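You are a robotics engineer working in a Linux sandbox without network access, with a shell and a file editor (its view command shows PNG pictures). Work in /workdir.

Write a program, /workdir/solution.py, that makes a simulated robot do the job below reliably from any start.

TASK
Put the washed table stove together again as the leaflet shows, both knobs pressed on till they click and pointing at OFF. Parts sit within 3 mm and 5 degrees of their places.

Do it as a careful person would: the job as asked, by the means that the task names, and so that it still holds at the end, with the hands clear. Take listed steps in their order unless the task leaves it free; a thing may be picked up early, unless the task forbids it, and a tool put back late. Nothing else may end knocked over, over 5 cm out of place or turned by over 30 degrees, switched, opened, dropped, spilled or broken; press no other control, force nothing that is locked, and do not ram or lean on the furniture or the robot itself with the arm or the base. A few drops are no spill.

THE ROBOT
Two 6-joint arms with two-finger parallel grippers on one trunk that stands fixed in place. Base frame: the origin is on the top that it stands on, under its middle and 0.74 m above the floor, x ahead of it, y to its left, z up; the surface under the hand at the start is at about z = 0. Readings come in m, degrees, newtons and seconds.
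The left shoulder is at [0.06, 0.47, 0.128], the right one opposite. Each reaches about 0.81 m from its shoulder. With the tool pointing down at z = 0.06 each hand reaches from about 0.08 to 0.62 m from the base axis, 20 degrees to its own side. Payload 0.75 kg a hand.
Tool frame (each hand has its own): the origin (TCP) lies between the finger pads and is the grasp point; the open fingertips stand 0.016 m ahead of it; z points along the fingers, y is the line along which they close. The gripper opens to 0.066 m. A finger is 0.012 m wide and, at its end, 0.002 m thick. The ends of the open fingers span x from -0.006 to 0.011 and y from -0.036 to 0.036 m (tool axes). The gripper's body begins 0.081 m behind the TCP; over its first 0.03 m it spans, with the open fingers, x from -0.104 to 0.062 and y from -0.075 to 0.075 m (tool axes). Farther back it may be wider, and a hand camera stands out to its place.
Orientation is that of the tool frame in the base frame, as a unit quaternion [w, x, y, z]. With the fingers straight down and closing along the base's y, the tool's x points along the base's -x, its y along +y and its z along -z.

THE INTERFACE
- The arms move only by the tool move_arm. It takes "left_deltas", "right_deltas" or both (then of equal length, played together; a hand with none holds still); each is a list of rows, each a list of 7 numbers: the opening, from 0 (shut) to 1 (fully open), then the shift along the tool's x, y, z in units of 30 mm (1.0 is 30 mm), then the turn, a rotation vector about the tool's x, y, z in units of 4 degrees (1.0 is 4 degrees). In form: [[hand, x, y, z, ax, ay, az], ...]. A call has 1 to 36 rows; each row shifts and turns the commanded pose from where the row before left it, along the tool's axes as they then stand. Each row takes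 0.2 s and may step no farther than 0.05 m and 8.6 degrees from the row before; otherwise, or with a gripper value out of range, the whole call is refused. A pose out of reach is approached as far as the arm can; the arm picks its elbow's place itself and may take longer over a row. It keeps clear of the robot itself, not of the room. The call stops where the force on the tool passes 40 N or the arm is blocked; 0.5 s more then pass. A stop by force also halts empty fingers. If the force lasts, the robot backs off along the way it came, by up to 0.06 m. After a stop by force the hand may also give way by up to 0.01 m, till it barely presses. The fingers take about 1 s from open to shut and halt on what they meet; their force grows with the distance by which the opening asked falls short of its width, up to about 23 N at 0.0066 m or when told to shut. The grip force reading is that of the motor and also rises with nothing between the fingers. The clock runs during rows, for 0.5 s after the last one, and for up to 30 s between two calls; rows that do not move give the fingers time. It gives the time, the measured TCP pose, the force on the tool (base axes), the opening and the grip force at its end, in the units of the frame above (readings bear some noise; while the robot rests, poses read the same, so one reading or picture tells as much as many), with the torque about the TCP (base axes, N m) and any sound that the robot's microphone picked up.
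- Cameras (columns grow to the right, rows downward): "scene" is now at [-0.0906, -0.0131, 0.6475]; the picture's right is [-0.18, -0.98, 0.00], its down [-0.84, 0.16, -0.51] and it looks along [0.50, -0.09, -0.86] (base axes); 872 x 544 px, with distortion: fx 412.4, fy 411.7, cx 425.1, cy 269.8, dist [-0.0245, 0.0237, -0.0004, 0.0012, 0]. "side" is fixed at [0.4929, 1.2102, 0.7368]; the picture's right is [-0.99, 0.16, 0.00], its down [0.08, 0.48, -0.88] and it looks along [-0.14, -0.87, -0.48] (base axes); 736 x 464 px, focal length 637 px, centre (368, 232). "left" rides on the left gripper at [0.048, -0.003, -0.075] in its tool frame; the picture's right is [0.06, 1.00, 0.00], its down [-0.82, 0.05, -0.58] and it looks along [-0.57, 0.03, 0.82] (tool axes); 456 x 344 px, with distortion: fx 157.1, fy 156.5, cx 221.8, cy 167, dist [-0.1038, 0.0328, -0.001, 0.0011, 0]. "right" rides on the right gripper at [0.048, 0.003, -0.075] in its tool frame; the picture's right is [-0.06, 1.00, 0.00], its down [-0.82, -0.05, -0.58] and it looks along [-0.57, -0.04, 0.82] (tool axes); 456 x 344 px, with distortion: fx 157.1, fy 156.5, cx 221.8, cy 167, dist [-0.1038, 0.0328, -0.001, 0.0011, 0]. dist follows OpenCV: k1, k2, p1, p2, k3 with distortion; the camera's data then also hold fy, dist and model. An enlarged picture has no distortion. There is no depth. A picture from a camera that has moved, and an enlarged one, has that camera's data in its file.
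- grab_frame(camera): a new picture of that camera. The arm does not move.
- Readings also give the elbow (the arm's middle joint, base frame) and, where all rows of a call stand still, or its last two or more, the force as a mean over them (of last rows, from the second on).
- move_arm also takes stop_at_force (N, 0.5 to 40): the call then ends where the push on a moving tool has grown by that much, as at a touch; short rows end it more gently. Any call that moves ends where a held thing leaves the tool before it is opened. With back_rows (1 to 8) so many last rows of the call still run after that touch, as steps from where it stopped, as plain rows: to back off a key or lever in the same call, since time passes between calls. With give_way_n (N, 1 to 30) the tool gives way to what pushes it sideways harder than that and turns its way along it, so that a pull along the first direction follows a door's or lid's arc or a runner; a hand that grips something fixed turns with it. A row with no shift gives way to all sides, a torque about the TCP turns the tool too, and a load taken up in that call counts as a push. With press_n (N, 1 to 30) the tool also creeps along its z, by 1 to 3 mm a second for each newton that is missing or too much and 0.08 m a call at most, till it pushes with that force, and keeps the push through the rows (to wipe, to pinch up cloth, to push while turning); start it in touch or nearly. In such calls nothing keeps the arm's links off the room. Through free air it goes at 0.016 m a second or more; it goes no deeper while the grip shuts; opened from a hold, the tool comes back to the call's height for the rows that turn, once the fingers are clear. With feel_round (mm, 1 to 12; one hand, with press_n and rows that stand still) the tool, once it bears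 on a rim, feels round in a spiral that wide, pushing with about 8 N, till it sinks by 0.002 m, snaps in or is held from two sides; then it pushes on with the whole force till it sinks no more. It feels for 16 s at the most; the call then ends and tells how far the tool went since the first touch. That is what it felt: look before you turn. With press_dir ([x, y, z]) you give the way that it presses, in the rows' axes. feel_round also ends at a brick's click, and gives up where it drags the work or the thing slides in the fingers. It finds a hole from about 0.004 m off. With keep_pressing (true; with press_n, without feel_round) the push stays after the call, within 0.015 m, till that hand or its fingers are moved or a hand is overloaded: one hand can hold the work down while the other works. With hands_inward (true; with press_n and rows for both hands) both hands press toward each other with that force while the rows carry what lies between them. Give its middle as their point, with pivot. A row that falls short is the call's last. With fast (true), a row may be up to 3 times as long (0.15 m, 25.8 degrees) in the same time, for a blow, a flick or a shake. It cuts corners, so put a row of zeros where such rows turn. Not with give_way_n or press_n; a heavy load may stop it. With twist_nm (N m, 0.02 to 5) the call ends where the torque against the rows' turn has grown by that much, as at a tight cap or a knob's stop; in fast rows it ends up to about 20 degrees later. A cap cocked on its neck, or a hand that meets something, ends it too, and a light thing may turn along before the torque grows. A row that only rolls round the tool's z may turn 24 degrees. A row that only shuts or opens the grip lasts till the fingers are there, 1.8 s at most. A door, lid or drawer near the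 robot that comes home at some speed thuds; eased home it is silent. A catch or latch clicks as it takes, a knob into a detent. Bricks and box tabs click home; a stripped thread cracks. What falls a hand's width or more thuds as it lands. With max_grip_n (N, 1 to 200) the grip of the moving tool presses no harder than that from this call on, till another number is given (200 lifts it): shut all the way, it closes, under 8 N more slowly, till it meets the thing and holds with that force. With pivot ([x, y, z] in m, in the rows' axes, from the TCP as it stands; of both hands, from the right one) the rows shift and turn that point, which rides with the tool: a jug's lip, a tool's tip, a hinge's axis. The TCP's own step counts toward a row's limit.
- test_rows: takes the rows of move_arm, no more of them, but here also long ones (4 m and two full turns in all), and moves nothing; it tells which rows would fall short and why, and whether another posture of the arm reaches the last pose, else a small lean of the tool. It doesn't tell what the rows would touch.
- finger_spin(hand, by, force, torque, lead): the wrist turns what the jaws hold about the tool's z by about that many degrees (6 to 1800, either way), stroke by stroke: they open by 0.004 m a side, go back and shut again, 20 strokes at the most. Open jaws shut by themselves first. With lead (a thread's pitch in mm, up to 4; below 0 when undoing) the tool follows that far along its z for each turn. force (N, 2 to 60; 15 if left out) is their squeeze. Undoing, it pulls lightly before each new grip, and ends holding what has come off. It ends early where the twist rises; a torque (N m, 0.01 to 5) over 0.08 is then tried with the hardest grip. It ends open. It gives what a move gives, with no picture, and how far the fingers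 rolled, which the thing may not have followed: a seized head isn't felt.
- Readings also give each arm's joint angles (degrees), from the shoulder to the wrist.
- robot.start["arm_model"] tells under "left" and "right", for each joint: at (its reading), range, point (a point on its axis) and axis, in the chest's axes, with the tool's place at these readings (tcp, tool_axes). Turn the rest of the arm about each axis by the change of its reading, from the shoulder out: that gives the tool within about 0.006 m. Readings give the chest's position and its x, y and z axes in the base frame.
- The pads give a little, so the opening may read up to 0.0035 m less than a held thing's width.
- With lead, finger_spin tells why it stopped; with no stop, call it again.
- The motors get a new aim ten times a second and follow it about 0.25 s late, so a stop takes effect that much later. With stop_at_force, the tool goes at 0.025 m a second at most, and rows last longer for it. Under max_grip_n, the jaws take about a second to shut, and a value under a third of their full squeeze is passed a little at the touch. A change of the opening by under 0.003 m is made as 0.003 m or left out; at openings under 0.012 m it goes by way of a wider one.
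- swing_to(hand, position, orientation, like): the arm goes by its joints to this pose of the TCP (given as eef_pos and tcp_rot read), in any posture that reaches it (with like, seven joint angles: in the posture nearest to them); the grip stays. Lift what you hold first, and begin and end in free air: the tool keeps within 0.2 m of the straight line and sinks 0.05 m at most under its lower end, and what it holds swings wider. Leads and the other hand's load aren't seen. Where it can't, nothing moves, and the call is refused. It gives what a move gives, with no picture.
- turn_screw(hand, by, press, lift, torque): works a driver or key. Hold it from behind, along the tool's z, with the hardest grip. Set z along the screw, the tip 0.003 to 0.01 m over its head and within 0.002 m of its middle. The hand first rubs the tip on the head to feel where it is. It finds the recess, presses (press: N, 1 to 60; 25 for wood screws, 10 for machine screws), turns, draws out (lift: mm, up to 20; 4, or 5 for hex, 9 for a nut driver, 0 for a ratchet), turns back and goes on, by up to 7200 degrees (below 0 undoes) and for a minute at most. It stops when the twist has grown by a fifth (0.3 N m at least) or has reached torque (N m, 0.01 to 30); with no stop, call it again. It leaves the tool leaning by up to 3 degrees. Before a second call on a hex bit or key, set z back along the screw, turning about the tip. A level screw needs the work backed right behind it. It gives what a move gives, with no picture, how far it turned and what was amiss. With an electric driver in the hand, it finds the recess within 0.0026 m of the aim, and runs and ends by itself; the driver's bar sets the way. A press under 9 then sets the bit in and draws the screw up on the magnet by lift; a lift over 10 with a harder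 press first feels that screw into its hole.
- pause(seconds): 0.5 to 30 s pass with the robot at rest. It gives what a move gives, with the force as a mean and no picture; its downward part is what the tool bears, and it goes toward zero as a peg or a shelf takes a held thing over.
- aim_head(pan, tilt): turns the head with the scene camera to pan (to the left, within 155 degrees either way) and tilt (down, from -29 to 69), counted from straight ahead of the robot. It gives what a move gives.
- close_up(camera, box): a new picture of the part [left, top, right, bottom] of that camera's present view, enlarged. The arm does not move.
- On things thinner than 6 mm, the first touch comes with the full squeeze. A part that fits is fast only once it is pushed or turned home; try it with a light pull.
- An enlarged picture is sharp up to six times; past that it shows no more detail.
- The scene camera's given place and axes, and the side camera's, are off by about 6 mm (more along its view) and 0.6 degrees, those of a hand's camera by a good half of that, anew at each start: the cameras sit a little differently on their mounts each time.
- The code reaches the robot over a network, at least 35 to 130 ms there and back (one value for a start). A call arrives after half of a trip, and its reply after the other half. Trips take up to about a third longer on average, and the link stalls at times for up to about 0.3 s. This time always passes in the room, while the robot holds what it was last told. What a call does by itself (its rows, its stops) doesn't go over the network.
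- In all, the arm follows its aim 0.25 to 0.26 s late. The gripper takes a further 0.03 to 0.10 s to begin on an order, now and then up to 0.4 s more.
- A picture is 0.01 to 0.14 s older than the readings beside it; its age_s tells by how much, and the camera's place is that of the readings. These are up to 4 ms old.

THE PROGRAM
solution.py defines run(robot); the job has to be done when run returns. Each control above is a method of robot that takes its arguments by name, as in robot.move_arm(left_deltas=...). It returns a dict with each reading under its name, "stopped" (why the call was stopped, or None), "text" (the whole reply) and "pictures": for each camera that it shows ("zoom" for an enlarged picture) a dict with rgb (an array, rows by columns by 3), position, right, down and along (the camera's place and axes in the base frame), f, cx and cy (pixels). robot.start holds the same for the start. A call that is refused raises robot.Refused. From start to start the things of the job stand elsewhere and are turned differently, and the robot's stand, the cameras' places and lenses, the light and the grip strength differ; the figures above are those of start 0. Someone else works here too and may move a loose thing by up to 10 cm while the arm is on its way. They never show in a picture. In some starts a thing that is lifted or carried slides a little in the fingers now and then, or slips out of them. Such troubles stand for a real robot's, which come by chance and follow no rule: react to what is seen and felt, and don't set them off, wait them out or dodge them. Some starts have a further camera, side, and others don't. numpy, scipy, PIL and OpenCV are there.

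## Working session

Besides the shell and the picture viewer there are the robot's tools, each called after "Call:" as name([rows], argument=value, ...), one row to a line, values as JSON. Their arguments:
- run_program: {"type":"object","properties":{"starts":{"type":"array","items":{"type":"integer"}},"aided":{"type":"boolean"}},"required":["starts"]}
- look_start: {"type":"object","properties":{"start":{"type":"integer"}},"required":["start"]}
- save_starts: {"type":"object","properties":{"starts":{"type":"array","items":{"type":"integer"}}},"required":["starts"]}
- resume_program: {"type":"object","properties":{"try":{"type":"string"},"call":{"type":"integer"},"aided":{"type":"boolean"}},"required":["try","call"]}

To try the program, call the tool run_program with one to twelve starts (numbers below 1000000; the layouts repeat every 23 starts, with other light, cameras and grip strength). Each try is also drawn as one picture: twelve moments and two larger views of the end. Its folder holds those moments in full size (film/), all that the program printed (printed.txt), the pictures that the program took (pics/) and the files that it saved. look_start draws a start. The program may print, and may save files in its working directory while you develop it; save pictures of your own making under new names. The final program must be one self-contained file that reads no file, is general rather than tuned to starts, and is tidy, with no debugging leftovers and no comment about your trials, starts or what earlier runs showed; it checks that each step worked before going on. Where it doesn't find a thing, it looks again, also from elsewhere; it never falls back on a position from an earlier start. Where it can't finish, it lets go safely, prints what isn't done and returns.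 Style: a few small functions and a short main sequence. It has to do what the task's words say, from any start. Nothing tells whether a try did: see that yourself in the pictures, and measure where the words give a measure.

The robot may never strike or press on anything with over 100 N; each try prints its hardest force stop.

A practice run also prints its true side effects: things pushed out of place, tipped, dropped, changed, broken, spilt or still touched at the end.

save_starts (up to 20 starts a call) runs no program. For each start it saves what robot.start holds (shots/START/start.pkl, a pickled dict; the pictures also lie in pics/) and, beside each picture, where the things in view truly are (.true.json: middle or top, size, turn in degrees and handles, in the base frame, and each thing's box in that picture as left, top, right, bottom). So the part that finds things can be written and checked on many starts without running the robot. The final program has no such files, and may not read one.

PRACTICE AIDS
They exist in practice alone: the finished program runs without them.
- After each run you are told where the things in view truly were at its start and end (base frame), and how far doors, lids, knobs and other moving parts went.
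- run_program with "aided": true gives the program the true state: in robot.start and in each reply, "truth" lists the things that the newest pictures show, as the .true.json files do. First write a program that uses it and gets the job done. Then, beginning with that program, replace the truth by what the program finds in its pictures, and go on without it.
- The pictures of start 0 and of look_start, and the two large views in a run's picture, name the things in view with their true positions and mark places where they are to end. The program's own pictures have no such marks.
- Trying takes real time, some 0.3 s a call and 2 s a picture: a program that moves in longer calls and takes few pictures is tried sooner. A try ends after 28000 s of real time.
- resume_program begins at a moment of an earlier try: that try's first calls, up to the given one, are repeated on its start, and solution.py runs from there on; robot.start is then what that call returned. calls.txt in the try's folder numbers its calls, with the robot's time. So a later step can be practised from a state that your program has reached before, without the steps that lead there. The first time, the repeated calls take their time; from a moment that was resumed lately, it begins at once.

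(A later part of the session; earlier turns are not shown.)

View /workdir/runs/002_start0/z0.png

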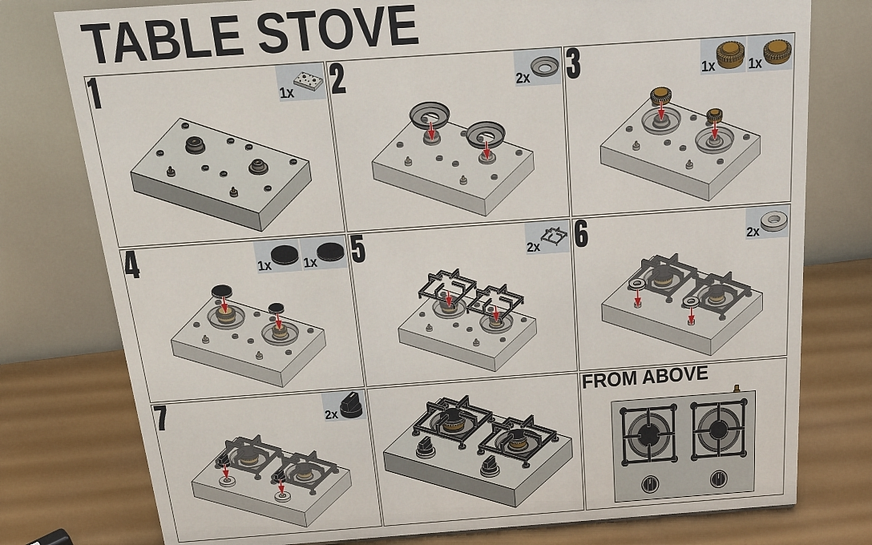

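View /workdir/runs/002_start0/z7.png

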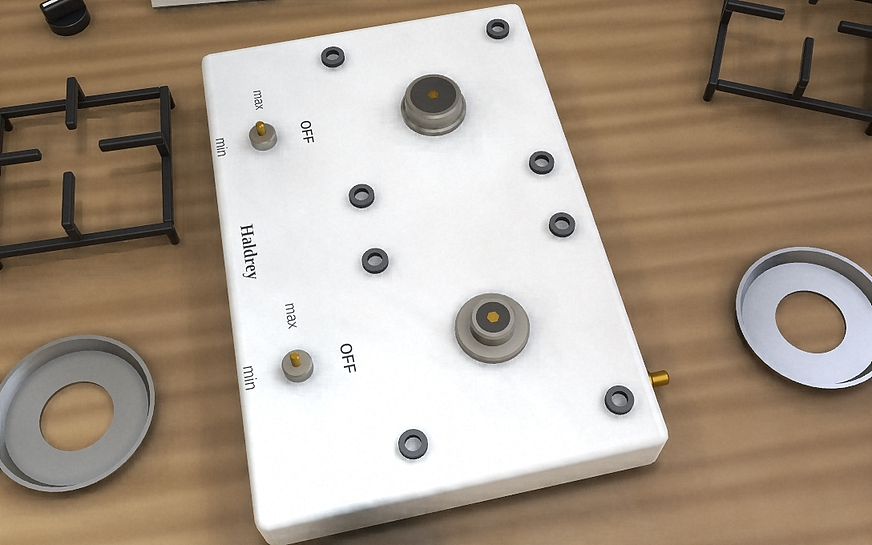

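View /workdir/runs/002_start0/z6.png

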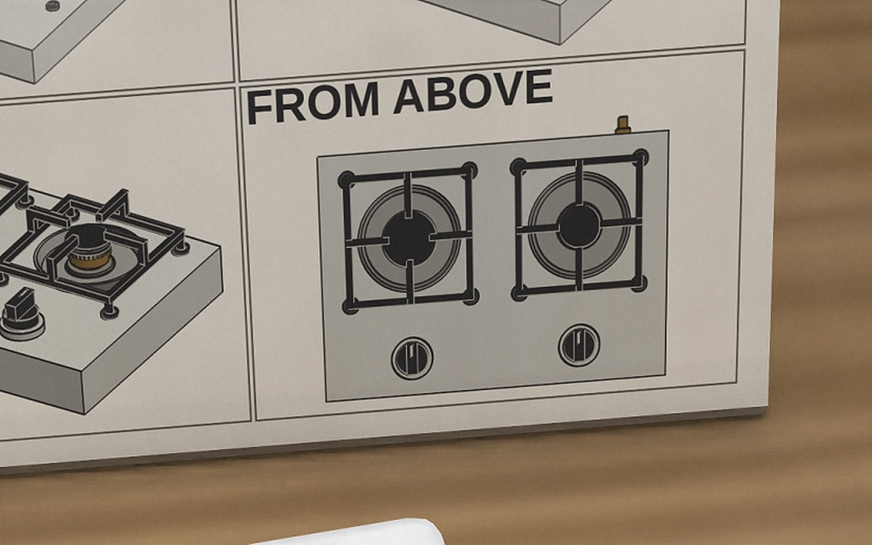

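View /workdir/runs/002_start0/z5.png

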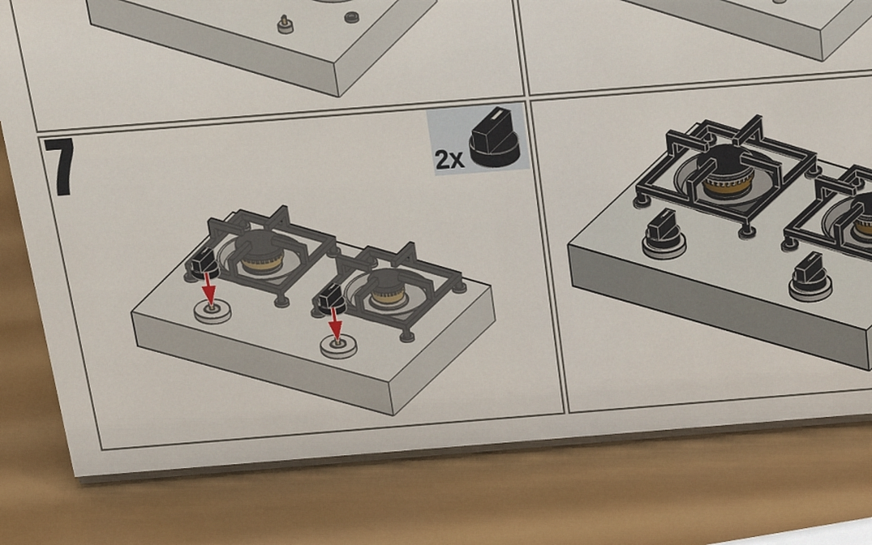

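View /workdir/runs/002_start0/z1.png

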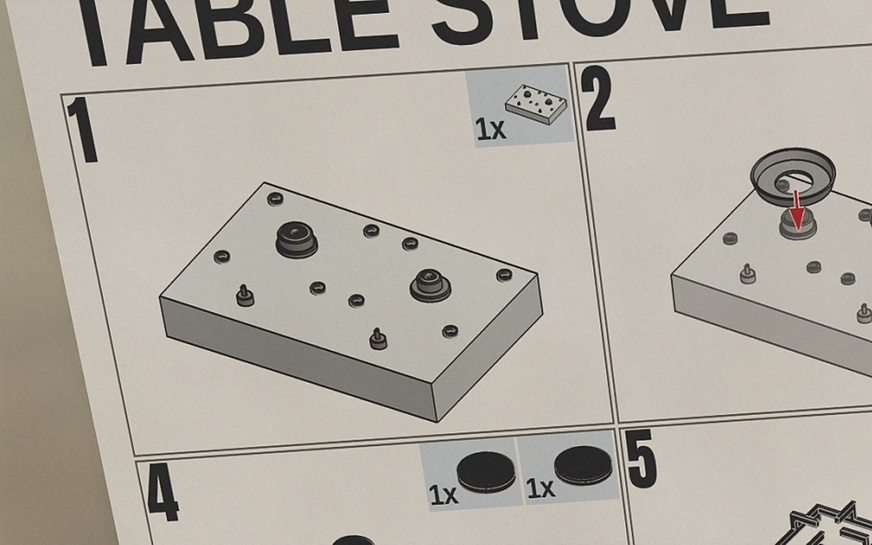

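View /workdir/runs/002_start0/z3.png

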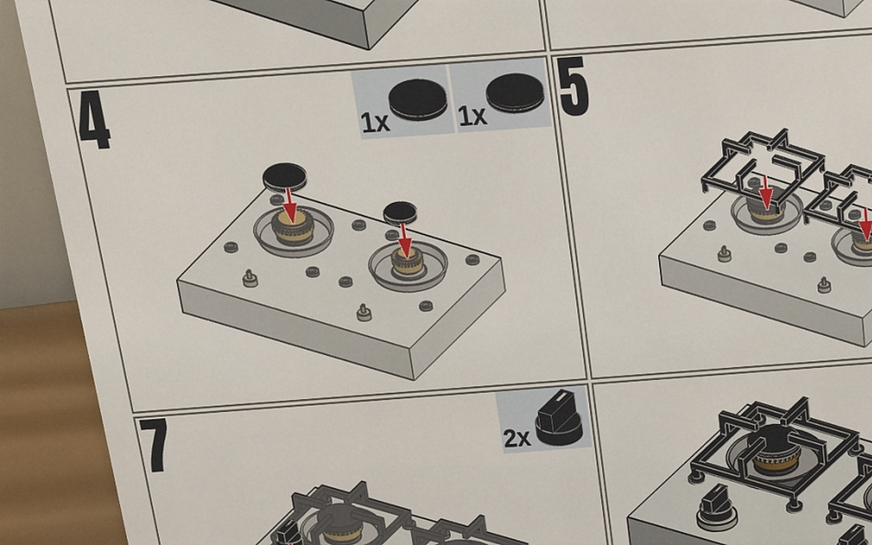

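View /workdir/runs/002_start0/z4.png

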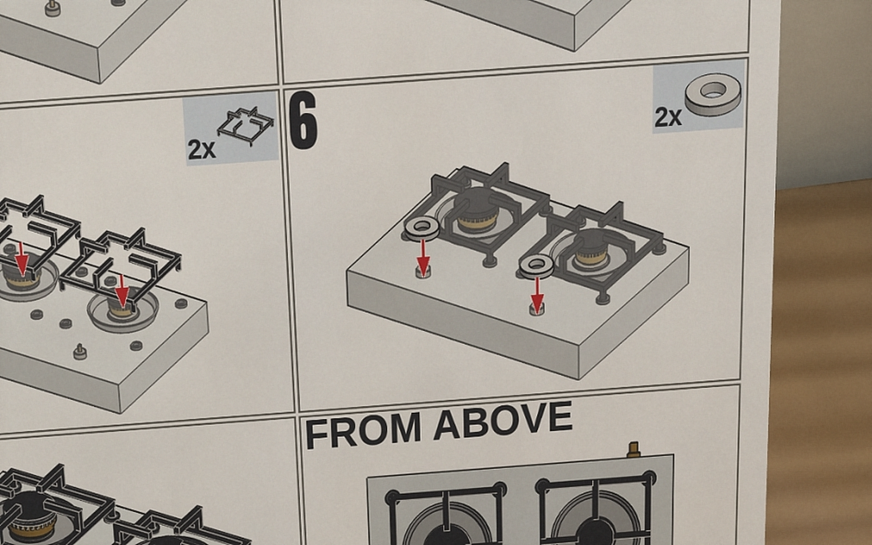

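```bash
cd /workdir; mkdir -p v; cat > m.py <<'E'
import sys
from PIL import Image, ImageDraw
def mont(fs,out,cols,w=None,labels=None):
    ims=[Image.open(f).convert('RGB') if isinstance(f,str) else (f if isinstance(f,Image.Image) else Image.fromarray(f)) for f in fs]
    if w: ims=[i.resize((w,int(i.height*w/i.width)),Image.LANCZOS) for i in ims]
    W=max(i.width for i in ims);H=max(i.height for i in ims)
    o=Image.new('RGB',(W*cols,H*((len(ims)+cols-1)//cols)))
    for k,i in enumerate(ims):
        if labels: ImageDraw.Draw(i).text((3,3),str(labels[k]),fill=(255,0,255))
        o.paste(i,((k%cols)*W,(k//cols)*H))
    o.save(out)
if __name__=='__main__':
    mont(sys.argv[4:],sys.argv[1],int(sys.argv[2]),int(sys.argv[3]) or None,[f[-24:] for f in sys.argv[4:]])
E
python3 m.py v/a.png 3 640 shots/{1,2,3,4,5,6,7,8,9}/pics/000_scene.png
python3 m.py v/b.png 3 640 shots/{10,11,12,13,14,15,16,17,18,19}/pics/000_scene.png
python3 - <<'E'
import pickle,json
for s in range(20):
    d=pickle.load(open(f'shots/{s}/start.pkl','rb'))
    T={}
    for c in d['pictures']:
        for t in json.load(open(f'shots/{s}/pics/000_{c}.true.json'))['things']: T[(t['name'],tuple(t['centre']))]=t
    print(s,list(d['pictures']),d['head pan, tilt'],d['pictures']['scene']['position'],d['left_eef_pos'],d['right_eef_pos'],d['chest position'], d['arm_model']['left']['point'][1], d['arm_model']['right']['point'][1])
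    print('   ',[(t['name'].replace('burner ','').replace('flame ','')[-11:],t['centre'][:2],t['yaw']) if t['name'] in('table stove',) else (t['name'].replace('burner ','').replace('flame ','')[-11:],*t['centre'][:2]) for t in T.values()])
E
```

```text
0 ['scene', 'right', 'left', 'side'] [-10.6, 59.2] [-0.0906 -0.0131  0.6475] [0.3005, 0.4699, 0.3251] [0.2983, -0.3617, 0.3387] [-0.0002, 0.0, 0.1279] [0.06, 0.47, 0.0] [0.06, -0.47, 0.0]
    [('table stove', [0.265, -0.057], -178.0), ('drip dish', 0.188, 0.198), ('large crown', 0.131, 0.33), ('large cap', 0.36, 0.395), ('pan stand', 0.384, 0.191), ('knob bezel', 0.61, 0.339), ('drip dish', 0.163, -0.324), ('small crown', 0.168, -0.562), ('small cap', 0.557, -0.406), ('pan stand', 0.405, -0.405), ('knob bezel', 0.422, -0.555), ('stove knob', 0.563, 0.209), ('stove knob', 0.493, -0.623), ('thumb nut', 0.299, 0.465), ('thumb nut', 0.239, 0.465), ('lamp lens', 0.469, 0.505)]
1 ['scene', 'right', 'left', 'side'] [1.9, 57.9] [-0.0879  0.0024  0.6491] [0.3503, 0.0419, 0.2374] [0.3566, -0.2166, 0.2387] [-0.0, -0.0, 0.128] [0.06, 0.47, 0.0] [0.06, -0.47, 0.0]
    [('table stove', [0.358, 0.01], -90.0), ('drip dish', 0.247, 0.325), ('large crown', 0.275, 0.473), ('large cap', 0.579, 0.278), ('pan stand', 0.434, 0.3), ('knob bezel', 0.403, 0.419), ('drip dish', 0.111, -0.214), ('small crown', 0.558, -0.368), ('small cap', 0.427, -0.465), ('pan stand', 0.427, -0.272), ('knob bezel', 0.279, -0.355), ('stove knob', 0.685, 0.302), ('stove knob', 0.624, -0.336), ('leaflet', 0.621, -0.02)]
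2 ['scene', 'right', 'left', 'side'] [-4.1, 64.2] [-0.0959 -0.0047  0.6416] [0.2883, 0.0108, 0.2369] [0.4013, -0.4, 0.2639] [-0.0001, 0.0003, 0.1282] [0.06, 0.47, 0.0] [0.06, -0.47, 0.0]
    [('table stove', [0.308, -0.048], -91.0), ('drip dish', -0.005, 0.147), ('large crown', 0.204, 0.411), ('large cap', 0.396, 0.41), ('pan stand', 0.381, 0.261), ('knob bezel', 0.183, 0.266), ('drip dish', 0.173, -0.328), ('small crown', 0.481, -0.427), ('small cap', 0.329, -0.527), ('pan stand', 0.367, -0.335), ('knob bezel', 0.548, -0.273), ('stove knob', 0.534, 0.307), ('stove knob', 0.552, -0.444), ('leaflet', 0.59, -0.003)]
3 ['scene', 'right', 'left', 'side'] [-5.5, 67.0] [-0.0999 -0.0058  0.6385] [0.2877, 0.0184, 0.2372] [0.3787, -0.3229, 0.2394] [0.0001, 0.0001, 0.1278] [0.06, 0.47, 0.0] [0.06, -0.47, 0.0]
    [('table stove', [0.315, 0.011], -87.0), ('drip dish', 0.249, 0.32), ('large crown', 0.487, 0.516), ('large cap', 0.201, 0.449), ('pan stand', 0.441, 0.299), ('knob bezel', 0.313, 0.444), ('drip dish', 0.161, -0.284), ('small crown', 0.291, -0.386), ('small cap', 0.37, -0.515), ('pan stand', 0.439, -0.296), ('knob bezel', 0.273, -0.487), ('stove knob', 0.59, 0.349), ('stove knob', 0.462, -0.47), ('leaflet', 0.657, 0.006)]
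4 ['scene', 'right', 'left', 'side'] [-3.4, 66.1] [-0.0984 -0.0036  0.6395] [0.3951, 0.4706, 0.203] [0.2852, -0.3067, 0.3573] [-0.0, -0.0001, 0.128] [0.06, 0.47, 0.0] [0.06, -0.47, 0.0]
    [('table stove', [0.313, -0.04], -90.0), ('drip dish', 0.085, 0.136), ('large crown', 0.039, 0.314), ('large cap', 0.22, 0.353), ('pan stand', 0.389, 0.257), ('knob bezel', 0.342, 0.441), ('drip dish', 0.07, -0.28), ('small crown', 0.271, -0.464), ('small cap', 0.563, -0.364), ('pan stand', 0.312, -0.319), ('knob bezel', 0.422, -0.534), ('stove knob', 0.528, 0.314), ('stove knob', 0.464, -0.34), ('lamp lens', 0.419, 0.555), ('thumb nut', 0.249, 0.515), ('thumb nut', 0.189, 0.515)]
5 ['scene', 'right', 'left', 'side'] [-2.1, 57.4] [-0.0874 -0.0028  0.6497] [0.3959, 0.4704, 0.2589] [0.3184, -0.3502, 0.2651] [-0.0, 0.0, 0.1279] [0.06, 0.47, 0.0] [0.06, -0.47, 0.0]
    [('table stove', [0.277, -0.058], -175.0), ('drip dish', 0.168, 0.199), ('large crown', 0.452, 0.153), ('large cap', 0.324, 0.361), ('pan stand', 0.597, 0.258), ('knob bezel', 0.418, 0.335), ('drip dish', 0.452, -0.569), ('small crown', 0.193, -0.425), ('small cap', 0.498, -0.289), ('pan stand', 0.333, -0.338), ('knob bezel', 0.681, -0.512), ('stove knob', 0.333, 0.272), ('stove knob', 0.491, -0.417), ('lamp lens', 0.469, 0.505), ('thumb nut', 0.299, 0.465), ('thumb nut', 0.239, 0.465)]
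6 ['scene', 'right', 'left', 'side'] [-20.4, 64.0] [-0.0996 -0.0225  0.6418] [0.3967, 0.4693, 0.2862] [0.3246, -0.4459, 0.2927] [-0.0, -0.0, 0.1281] [0.06, 0.47, 0.0] [0.06, -0.47, 0.0]
    [('table stove', [0.217, -0.207], -179.0), ('drip dish', 0.326, 0.01), ('large crown', 0.149, 0.188), ('large cap', 0.626, 0.283), ('pan stand', 0.604, 0.136), ('knob bezel', 0.376, 0.161), ('drip dish', 0.231, -0.466), ('small crown', 0.284, -0.637), ('small cap', 0.61, -0.573), ('pan stand', 0.408, -0.501), ('knob bezel', 0.438, -0.706), ('stove knob', 0.29, 0.21), ('stove knob', 0.51, -0.373), ('lamp lens', 0.469, 0.405), ('n cartridge', 0.484, 0.545), ('fan guard', 0.304, 0.51)]
7 ['scene', 'right', 'left', 'side'] [1.3, 56.2] [-0.086   0.0016  0.6512] [0.3001, 0.4696, 0.3198] [0.267, -0.378, 0.3242] [0.0002, -0.0, 0.128] [0.06, 0.47, 0.0] [0.06, -0.47, 0.0]
    [('table stove', [0.308, -0.09], -90.0), ('drip dish', 0.202, 0.2), ('large crown', 0.052, 0.222), ('large cap', 0.211, 0.373), ('pan stand', 0.358, 0.22), ('knob bezel', 0.377, 0.365), ('drip dish', 0.046, -0.303), ('small crown', 0.281, -0.334), ('small cap', 0.311, -0.544), ('pan stand', 0.398, -0.375), ('knob bezel', 0.534, -0.505), ('stove knob', 0.637, 0.232), ('stove knob', 0.55, -0.604), ('lamp lens', 0.419, 0.505), ('thumb nut', 0.249, 0.465), ('thumb nut', 0.189, 0.465)]
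8 ['scene', 'right', 'left', 'side'] [-8.4, 55.7] [-0.0862 -0.0109  0.6518] [0.3948, 0.4694, 0.2033] [0.3123, -0.4282, 0.3578] [-0.0, -0.0004, 0.1281] [0.06, 0.47, 0.0] [0.06, -0.47, 0.0]
    [('table stove', [0.314, -0.03], 94.0), ('drip dish', 0.232, 0.243), ('large crown', 0.199, 0.363), ('large cap', 0.371, 0.333), ('pan stand', 0.516, 0.274), ('knob bezel', 0.378, 0.459), ('drip dish', 0.212, -0.367), ('small crown', 0.231, -0.534), ('small cap', 0.534, -0.434), ('pan stand', 0.384, -0.33), ('knob bezel', 0.409, -0.469), ('stove knob', 0.501, 0.486), ('stove knob', 0.431, -0.552), ('lamp lens', 0.419, 0.555), ('thumb nut', 0.249, 0.515), ('thumb nut', 0.189, 0.515)]
9 ['scene', 'right', 'left', 'side'] [-3.7, 64.8] [-0.0968 -0.0042  0.6409] [0.3966, 0.47, 0.2982] [0.3693, -0.4751, 0.3054] [0.0, 0.0, 0.1278] [0.06, 0.47, 0.0] [0.06, -0.47, 0.0]
    [('table stove', [0.308, -0.04], -90.0), ('drip dish', 0.215, 0.282), ('large crown', 0.043, 0.247), ('large cap', 0.479, 0.451), ('pan stand', 0.403, 0.257), ('knob bezel', 0.064, 0.336), ('drip dish', 0.04, -0.281), ('small crown', 0.255, -0.386), ('small cap', 0.558, -0.415), ('pan stand', 0.383, -0.348), ('knob bezel', 0.444, -0.506), ('stove knob', 0.611, 0.253), ('stove knob', 0.35, -0.573), ('lamp lens', 0.419, 0.555), ('thumb nut', 0.249, 0.515), ('thumb nut', 0.189, 0.515)]
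10 ['scene', 'right', 'left', 'side'] [-7.5, 58.5] [-0.0892 -0.0094  0.6484] [0.3964, 0.4695, 0.2879] [0.2648, -0.3609, 0.294] [0.0001, -0.0001, 0.128] [0.06, 0.47, 0.0] [0.06, -0.47, 0.0]
    [('table stove', [0.37, -0.094], -86.0), ('drip dish', 0.153, 0.261), ('large crown', 0.08, 0.129), ('large cap', 0.399, 0.348), ('pan stand', 0.394, 0.218), ('knob bezel', 0.308, 0.382), ('drip dish', 0.232, -0.384), ('small crown', 0.126, -0.105), ('small cap', 0.186, -0.493), ('pan stand', 0.444, -0.406), ('knob bezel', 0.421, -0.603), ('stove knob', 0.547, 0.238), ('stove knob', 0.562, -0.572), ('lamp lens', 0.469, 0.505), ('thumb nut', 0.299, 0.465), ('thumb nut', 0.239, 0.465)]
11 ['scene', 'right', 'left', 'side'] [-5.7, 60.0] [-0.0907 -0.0069  0.6465] [0.3966, 0.4708, 0.2973] [0.3049, -0.4268, 0.3035] [0.0, -0.0, 0.1279] [0.06, 0.47, 0.0] [0.06, -0.47, 0.0]
    [('table stove', [0.297, -0.117], 175.0), ('drip dish', 0.075, 0.122), ('large crown', 0.306, 0.356), ('large cap', 0.401, 0.334), ('pan stand', 0.436, 0.193), ('knob bezel', 0.251, 0.175), ('drip dish', 0.215, -0.458), ('small crown', 0.352, -0.577), ('small cap', 0.527, -0.321), ('pan stand', 0.387, -0.398), ('knob bezel', 0.241, -0.57), ('stove knob', 0.617, 0.217), ('stove knob', 0.544, -0.462), ('lamp lens', 0.469, 0.505), ('thumb nut', 0.299, 0.465), ('thumb nut', 0.239, 0.465)]
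12 ['scene', 'right', 'left', 'side'] [3.8, 56.5] [-0.0864  0.0049  0.6508] [0.2877, 0.0165, 0.2376] [0.2964, -0.295, 0.2712] [0.0, 0.0002, 0.1279] [0.06, 0.47, 0.0] [0.06, -0.47, 0.0]
    [('table stove', [0.297, -0.045], 175.0), ('drip dish', 0.253, 0.238), ('large crown', 0.204, 0.421), ('large cap', 0.548, 0.379), ('pan stand', 0.446, 0.221), ('knob bezel', 0.491, 0.463), ('drip dish', 0.225, -0.347), ('small crown', 0.299, -0.47), ('small cap', 0.108, -0.319), ('pan stand', 0.435, -0.379), ('knob bezel', 0.611, -0.29), ('stove knob', 0.327, 0.378), ('stove knob', 0.419, -0.501), ('leaflet', 0.651, -0.027)]
13 ['scene', 'right', 'left', 'side'] [-6.4, 57.8] [-0.0882 -0.0081  0.6492] [0.3496, 0.0451, 0.2396] [0.3249, -0.2612, 0.2393] [0.0001, -0.0001, 0.1278] [0.06, 0.47, 0.0] [0.06, -0.47, 0.0]
    [('table stove', [0.34, -0.045], -88.0), ('drip dish', 0.263, 0.233), ('large crown', 0.306, 0.415), ('large cap', 0.491, 0.431), ('pan stand', 0.419, 0.239), ('knob bezel', 0.082, 0.301), ('drip dish', 0.176, -0.326), ('small crown', 0.325, -0.374), ('small cap', 0.214, -0.516), ('pan stand', 0.44, -0.342), ('knob bezel', 0.424, -0.593), ('stove knob', 0.579, 0.313), ('stove knob', 0.576, -0.324), ('leaflet', 0.61, 0.007)]
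14 ['scene', 'right', 'left', 'side'] [-24.9, 59.3] [-0.096  -0.0297  0.6473] [0.3005, 0.4698, 0.3247] [0.3344, -0.4256, 0.3318] [0.0001, 0.0002, 0.128] [0.06, 0.47, 0.0] [0.06, -0.47, 0.0]
    [('table stove', [0.286, -0.171], 171.0), ('drip dish', 0.248, 0.126), ('large crown', 0.353, 0.265), ('large cap', 0.484, 0.284), ('pan stand', 0.458, 0.144), ('knob bezel', 0.224, 0.281), ('drip dish', 0.18, -0.614), ('small crown', 0.245, -0.446), ('small cap', 0.574, -0.487), ('pan stand', 0.375, -0.537), ('knob bezel', 0.413, -0.662), ('stove knob', 0.659, 0.099), ('stove knob', 0.5, -0.71), ('fan guard', 0.304, 0.51), ('thumb nut', 0.299, 0.365), ('lamp lens', 0.469, 0.405)]
15 ['scene', 'right', 'left', 'side'] [-6.5, 62.7] [-0.0942 -0.0075  0.6433] [0.3493, 0.0498, 0.2374] [0.2824, -0.2116, 0.3151] [-0.0, -0.0, 0.128] [0.06, 0.47, 0.0] [0.06, -0.47, 0.0]
    [('table stove', [0.302, -0.054], -90.0), ('drip dish', 0.033, 0.175), ('large crown', 0.235, 0.404), ('large cap', 0.459, 0.443), ('pan stand', 0.4, 0.232), ('knob bezel', 0.245, 0.192), ('drip dish', 0.179, -0.339), ('small crown', 0.254, -0.528), ('small cap', 0.379, -0.557), ('pan stand', 0.376, -0.356), ('knob bezel', 0.495, -0.515), ('stove knob', 0.478, 0.349), ('stove knob', 0.624, -0.309), ('leaflet', 0.607, -0.037)]
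16 ['scene', 'right', 'left', 'side'] [-13.3, 56.4] [-0.0881 -0.017   0.651 ] [0.3966, 0.4694, 0.262] [0.3119, -0.3935, 0.2684] [0.0, 0.0, 0.128] [0.06, 0.47, 0.0] [0.06, -0.47, 0.0]
    [('table stove', [0.362, -0.1], -90.0), ('drip dish', 0.27, 0.192), ('large crown', 0.09, 0.306), ('large cap', 0.347, 0.337), ('pan stand', 0.43, 0.197), ('knob bezel', 0.629, 0.338), ('drip dish', 0.252, -0.372), ('small crown', 0.143, -0.338), ('small cap', 0.18, -0.592), ('pan stand', 0.432, -0.408), ('knob bezel', 0.612, -0.41), ('stove knob', 0.476, 0.334), ('stove knob', 0.619, -0.532), ('lamp lens', 0.469, 0.505), ('thumb nut', 0.299, 0.465), ('thumb nut', 0.239, 0.465)]
17 ['scene', 'right', 'left', 'side'] [-3.1, 61.1] [-0.0919 -0.0036  0.6452] [0.3494, 0.0446, 0.2399] [0.32, -0.2691, 0.2398] [-0.0002, -0.0, 0.1279] [0.06, 0.47, 0.0] [0.06, -0.47, 0.0]
    [('table stove', [0.301, -0.047], -90.0), ('drip dish', 0.237, 0.252), ('large crown', 0.393, 0.402), ('large cap', 0.192, 0.384), ('pan stand', 0.386, 0.266), ('knob bezel', 0.102, 0.205), ('drip dish', 0.227, -0.326), ('small crown', 0.121, -0.315), ('small cap', 0.517, -0.488), ('pan stand', 0.391, -0.373), ('knob bezel', 0.323, -0.52), ('stove knob', 0.498, 0.397), ('stove knob', 0.532, -0.332), ('leaflet', 0.587, -0.049)]
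18 ['scene', 'right', 'left', 'side'] [-0.7, 59.8] [-0.0902 -0.0008  0.6468] [0.3952, 0.4699, 0.2028] [0.2613, -0.3271, 0.367] [-0.0, -0.0001, 0.128] [0.06, 0.47, 0.0] [0.06, -0.47, 0.0]
    [('table stove', [0.384, -0.091], -88.0), ('drip dish', 0.166, 0.221), ('large crown', 0.348, 0.403), ('large cap', 0.31, 0.196), ('pan stand', 0.461, 0.189), ('knob bezel', 0.584, 0.357), ('drip dish', 0.118, -0.269), ('small crown', 0.386, -0.538), ('small cap', 0.633, -0.55), ('pan stand', 0.437, -0.413), ('knob bezel', 0.289, -0.463), ('stove knob', 0.475, 0.321), ('stove knob', 0.632, -0.468), ('lamp lens', 0.469, 0.505), ('thumb nut', 0.299, 0.465), ('thumb nut', 0.239, 0.465)]
19 ['scene', 'right', 'left', 'side'] [8.1, 63.3] [-0.0953  0.0092  0.6426] [0.3344, 0.111, 0.2392] [0.3087, -0.1713, 0.2396] [0.0001, 0.0, 0.1279] [0.06, 0.47, 0.0] [0.06, -0.47, 0.0]
    [('table stove', [0.28, 0.047], 7.0), ('drip dish', 0.257, 0.307), ('large crown', 0.313, 0.449), ('large cap', 0.448, 0.514), ('pan stand', 0.434, 0.3), ('knob bezel', 0.583, 0.374), ('drip dish', 0.297, -0.226), ('small crown', 0.361, -0.366), ('small cap', 0.125, -0.343), ('pan stand', 0.522, -0.317), ('knob bezel', 0.209, -0.385), ('stove knob', 0.404, 0.412), ('stove knob', 0.537, -0.449), ('leaflet', 0.645, 0.082)]
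```

View /workdir/v/a.png

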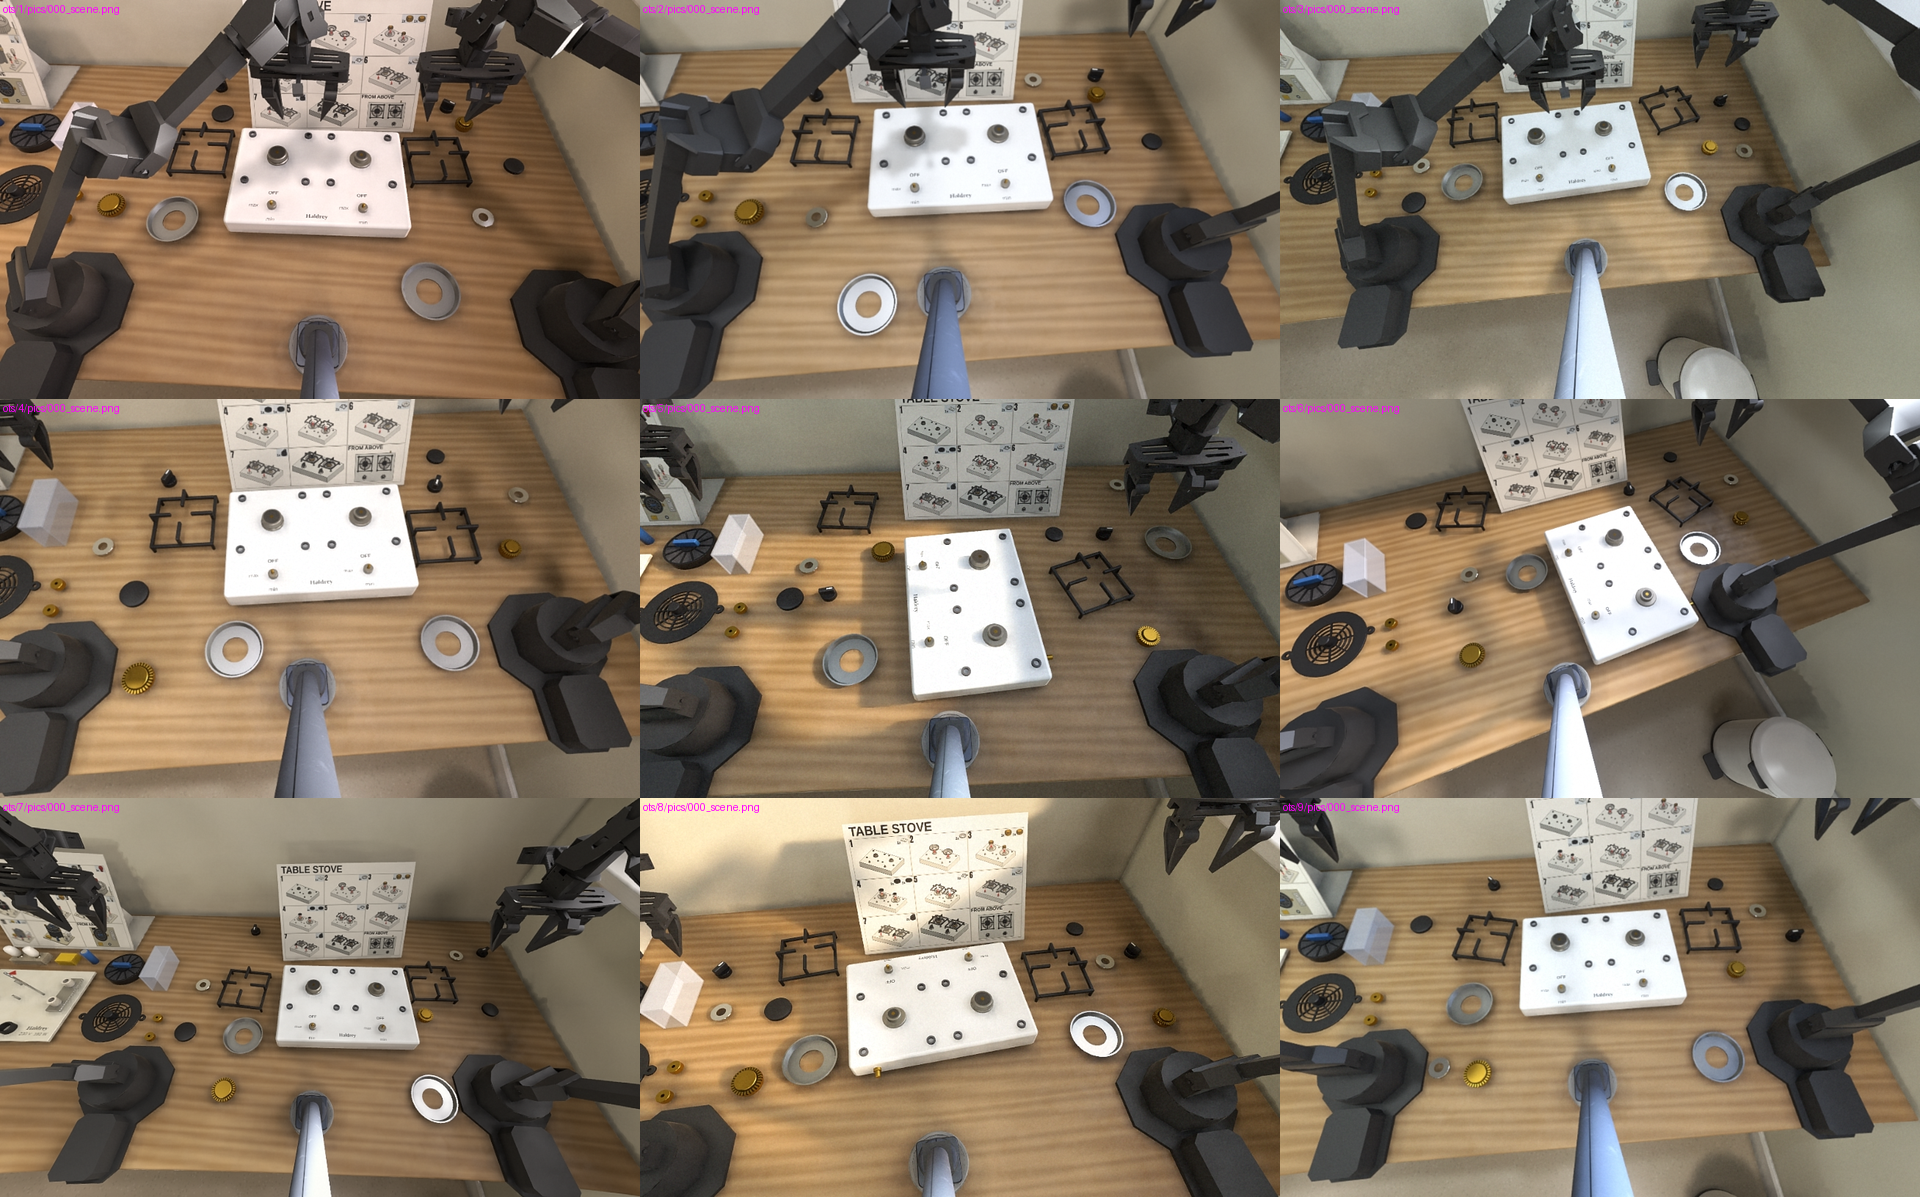

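View /workdir/v/b.png

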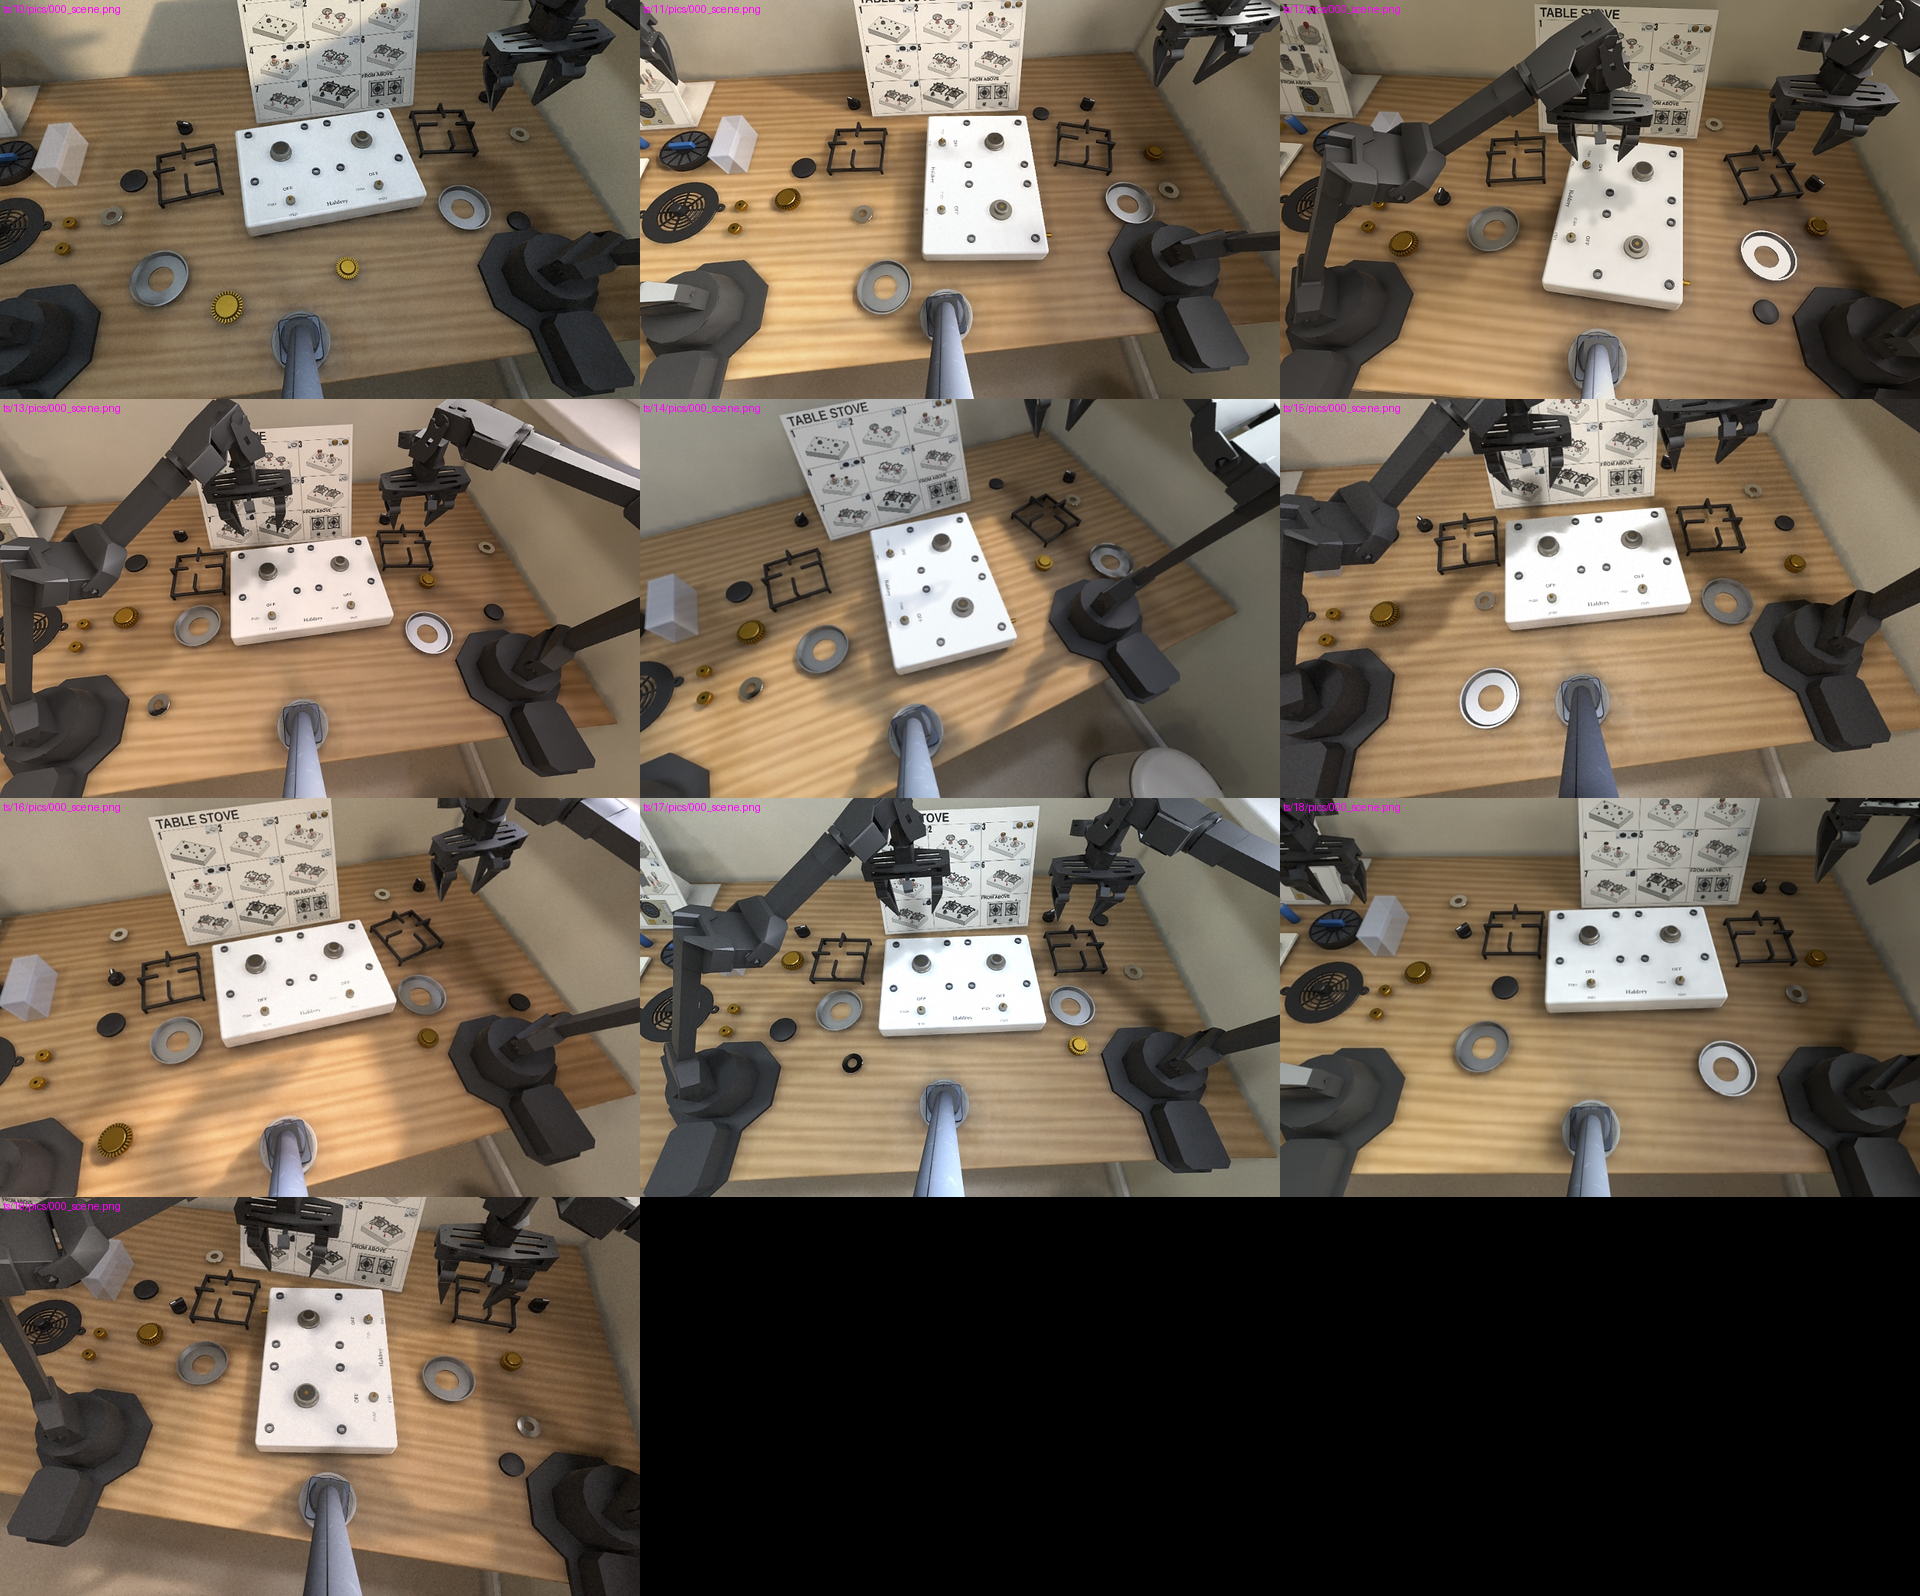

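```bash
cd /workdir; df -h . | tail -1; python3 -c "import cv2,scipy,numpy;print(cv2.__version__,scipy.__version__,numpy.__version__)"; pip list 2>/dev/null | head -40; cat > solution.py <<'E'
import numpy as np, pickle, time
from scipy.spatial.transform import Rotation as Rot
def quat(q): return Rot.from_quat([q[1],q[2],q[3],q[0]]).as_matrix()
def down(yaw): return Rot.from_euler('z',yaw,degrees=True).as_matrix()@np.diag([-1.,1,-1])
def rows(p0,R0,p1,R1,g,step=0.03):
    rv=Rot.from_matrix(R0.T@R1).as_rotvec()
    n=int(max(1,np.ceil(np.linalg.norm(p1-p0)/step),np.ceil(np.degrees(np.linalg.norm(rv))/8)))
    out=[];R=R0
    for i in range(n):
        out.append([g,*(R.T@(p1-p0)/n/0.03),*(np.degrees(rv)/n/4)])
        R=R@Rot.from_rotvec(rv/n).as_matrix()
    return [[float(v) for v in r] for r in out]
def proj(c,P):
    d=np.array(P)-c['position']
    return np.array([d@c['right']/(d@c['along'])*c['f']+c['cx'],d@c['down']/(d@c['along'])*c['f']+c['cy']])
def run(robot):
    r=robot.start
    cmd={h:(np.array(r[h+'_eef_pos']),quat(r[h+'_tcp_rot'])) for h in('left','right')}
    def go(h,p,yaw,g=1,**k):
        p=np.array(p,float);R=down(yaw)
        t=time.time()
        r=robot.move_arm(**{h+'_deltas':rows(*cmd[h],p,R,g)},**k)
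        cmd[h]=(p,R)
        print(h,p,yaw,'err',np.round((np.array(r[h+'_eef_pos'])-p)*1000,1),np.round(Rot.from_matrix(quat(r[h+'_tcp_rot'])@R.T).as_rotvec(degrees=True),2),r['stopped'],r[h+'_ft_force'],r['time'],list(r['pictures']),round(time.time()-t,2))
        return r
    for t in r['truth']:
        if t['name'] in('thumb nut','lamp lens','table stove'): continue
        c=r['pictures']['scene'];u=proj(c,t['centre'])
        w=max(72,t['size'][0]*500)
        t0=time.time()
        robot.close_up(camera='scene',box=[int(max(0,u[0]-w)),int(u[1]-w*.625),int(u[0]+w),int(u[1]+w*.625)])
        print(t['name'],time.time()-t0)
    r=go('left',[.3,.3,.25],0)
    print(r['text'])
    for p,yaw in [([.25,.1,.2],0),([.25,-.05,.2],-45),([.25,-.05,.2],-90),([.17,0.02,.13],-90),([.17,0.02,.13],-30),([.17,-0.09,.14],-30),([.35,-0.09,.14],-30),([.35,.19,.11],0),([.35,.19,.11],45),([.19,.2,.09],-30),([.19,.2,.2],-30),([.56,.21,.12],0),([.56,.21,.07],0),([.6,.34,.06],0),([.36,.39,.06],0)]:
        r=go('left',p,yaw)
        z=robot.close_up(camera='left',box=[122,40,322,190])
    print(z['text'])
    print(r['text'])
    for i in range(4):
        r=robot.move_arm(left_deltas=[[1,0,0,0,0,0,0]]); print(r['left_eef_pos'])
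    for i in range(8):
        r=robot.move_arm(left_deltas=[[1,1/30,0,0,0,0,0]]); print(r['left_eef_pos'])
    for i in range(8):
        r=robot.move_arm(left_deltas=[[1,0,0,-1/30,0,0,0]]); print(r['left_eef_pos'])
    r=robot.test_rows(left_deltas=[[1,-20,0,0,0,0,0]]);print(r)
E
```

```text
/dev/vda        252G  1.5G   80G   2% /
4.12.0 1.16.1 2.3.5
```

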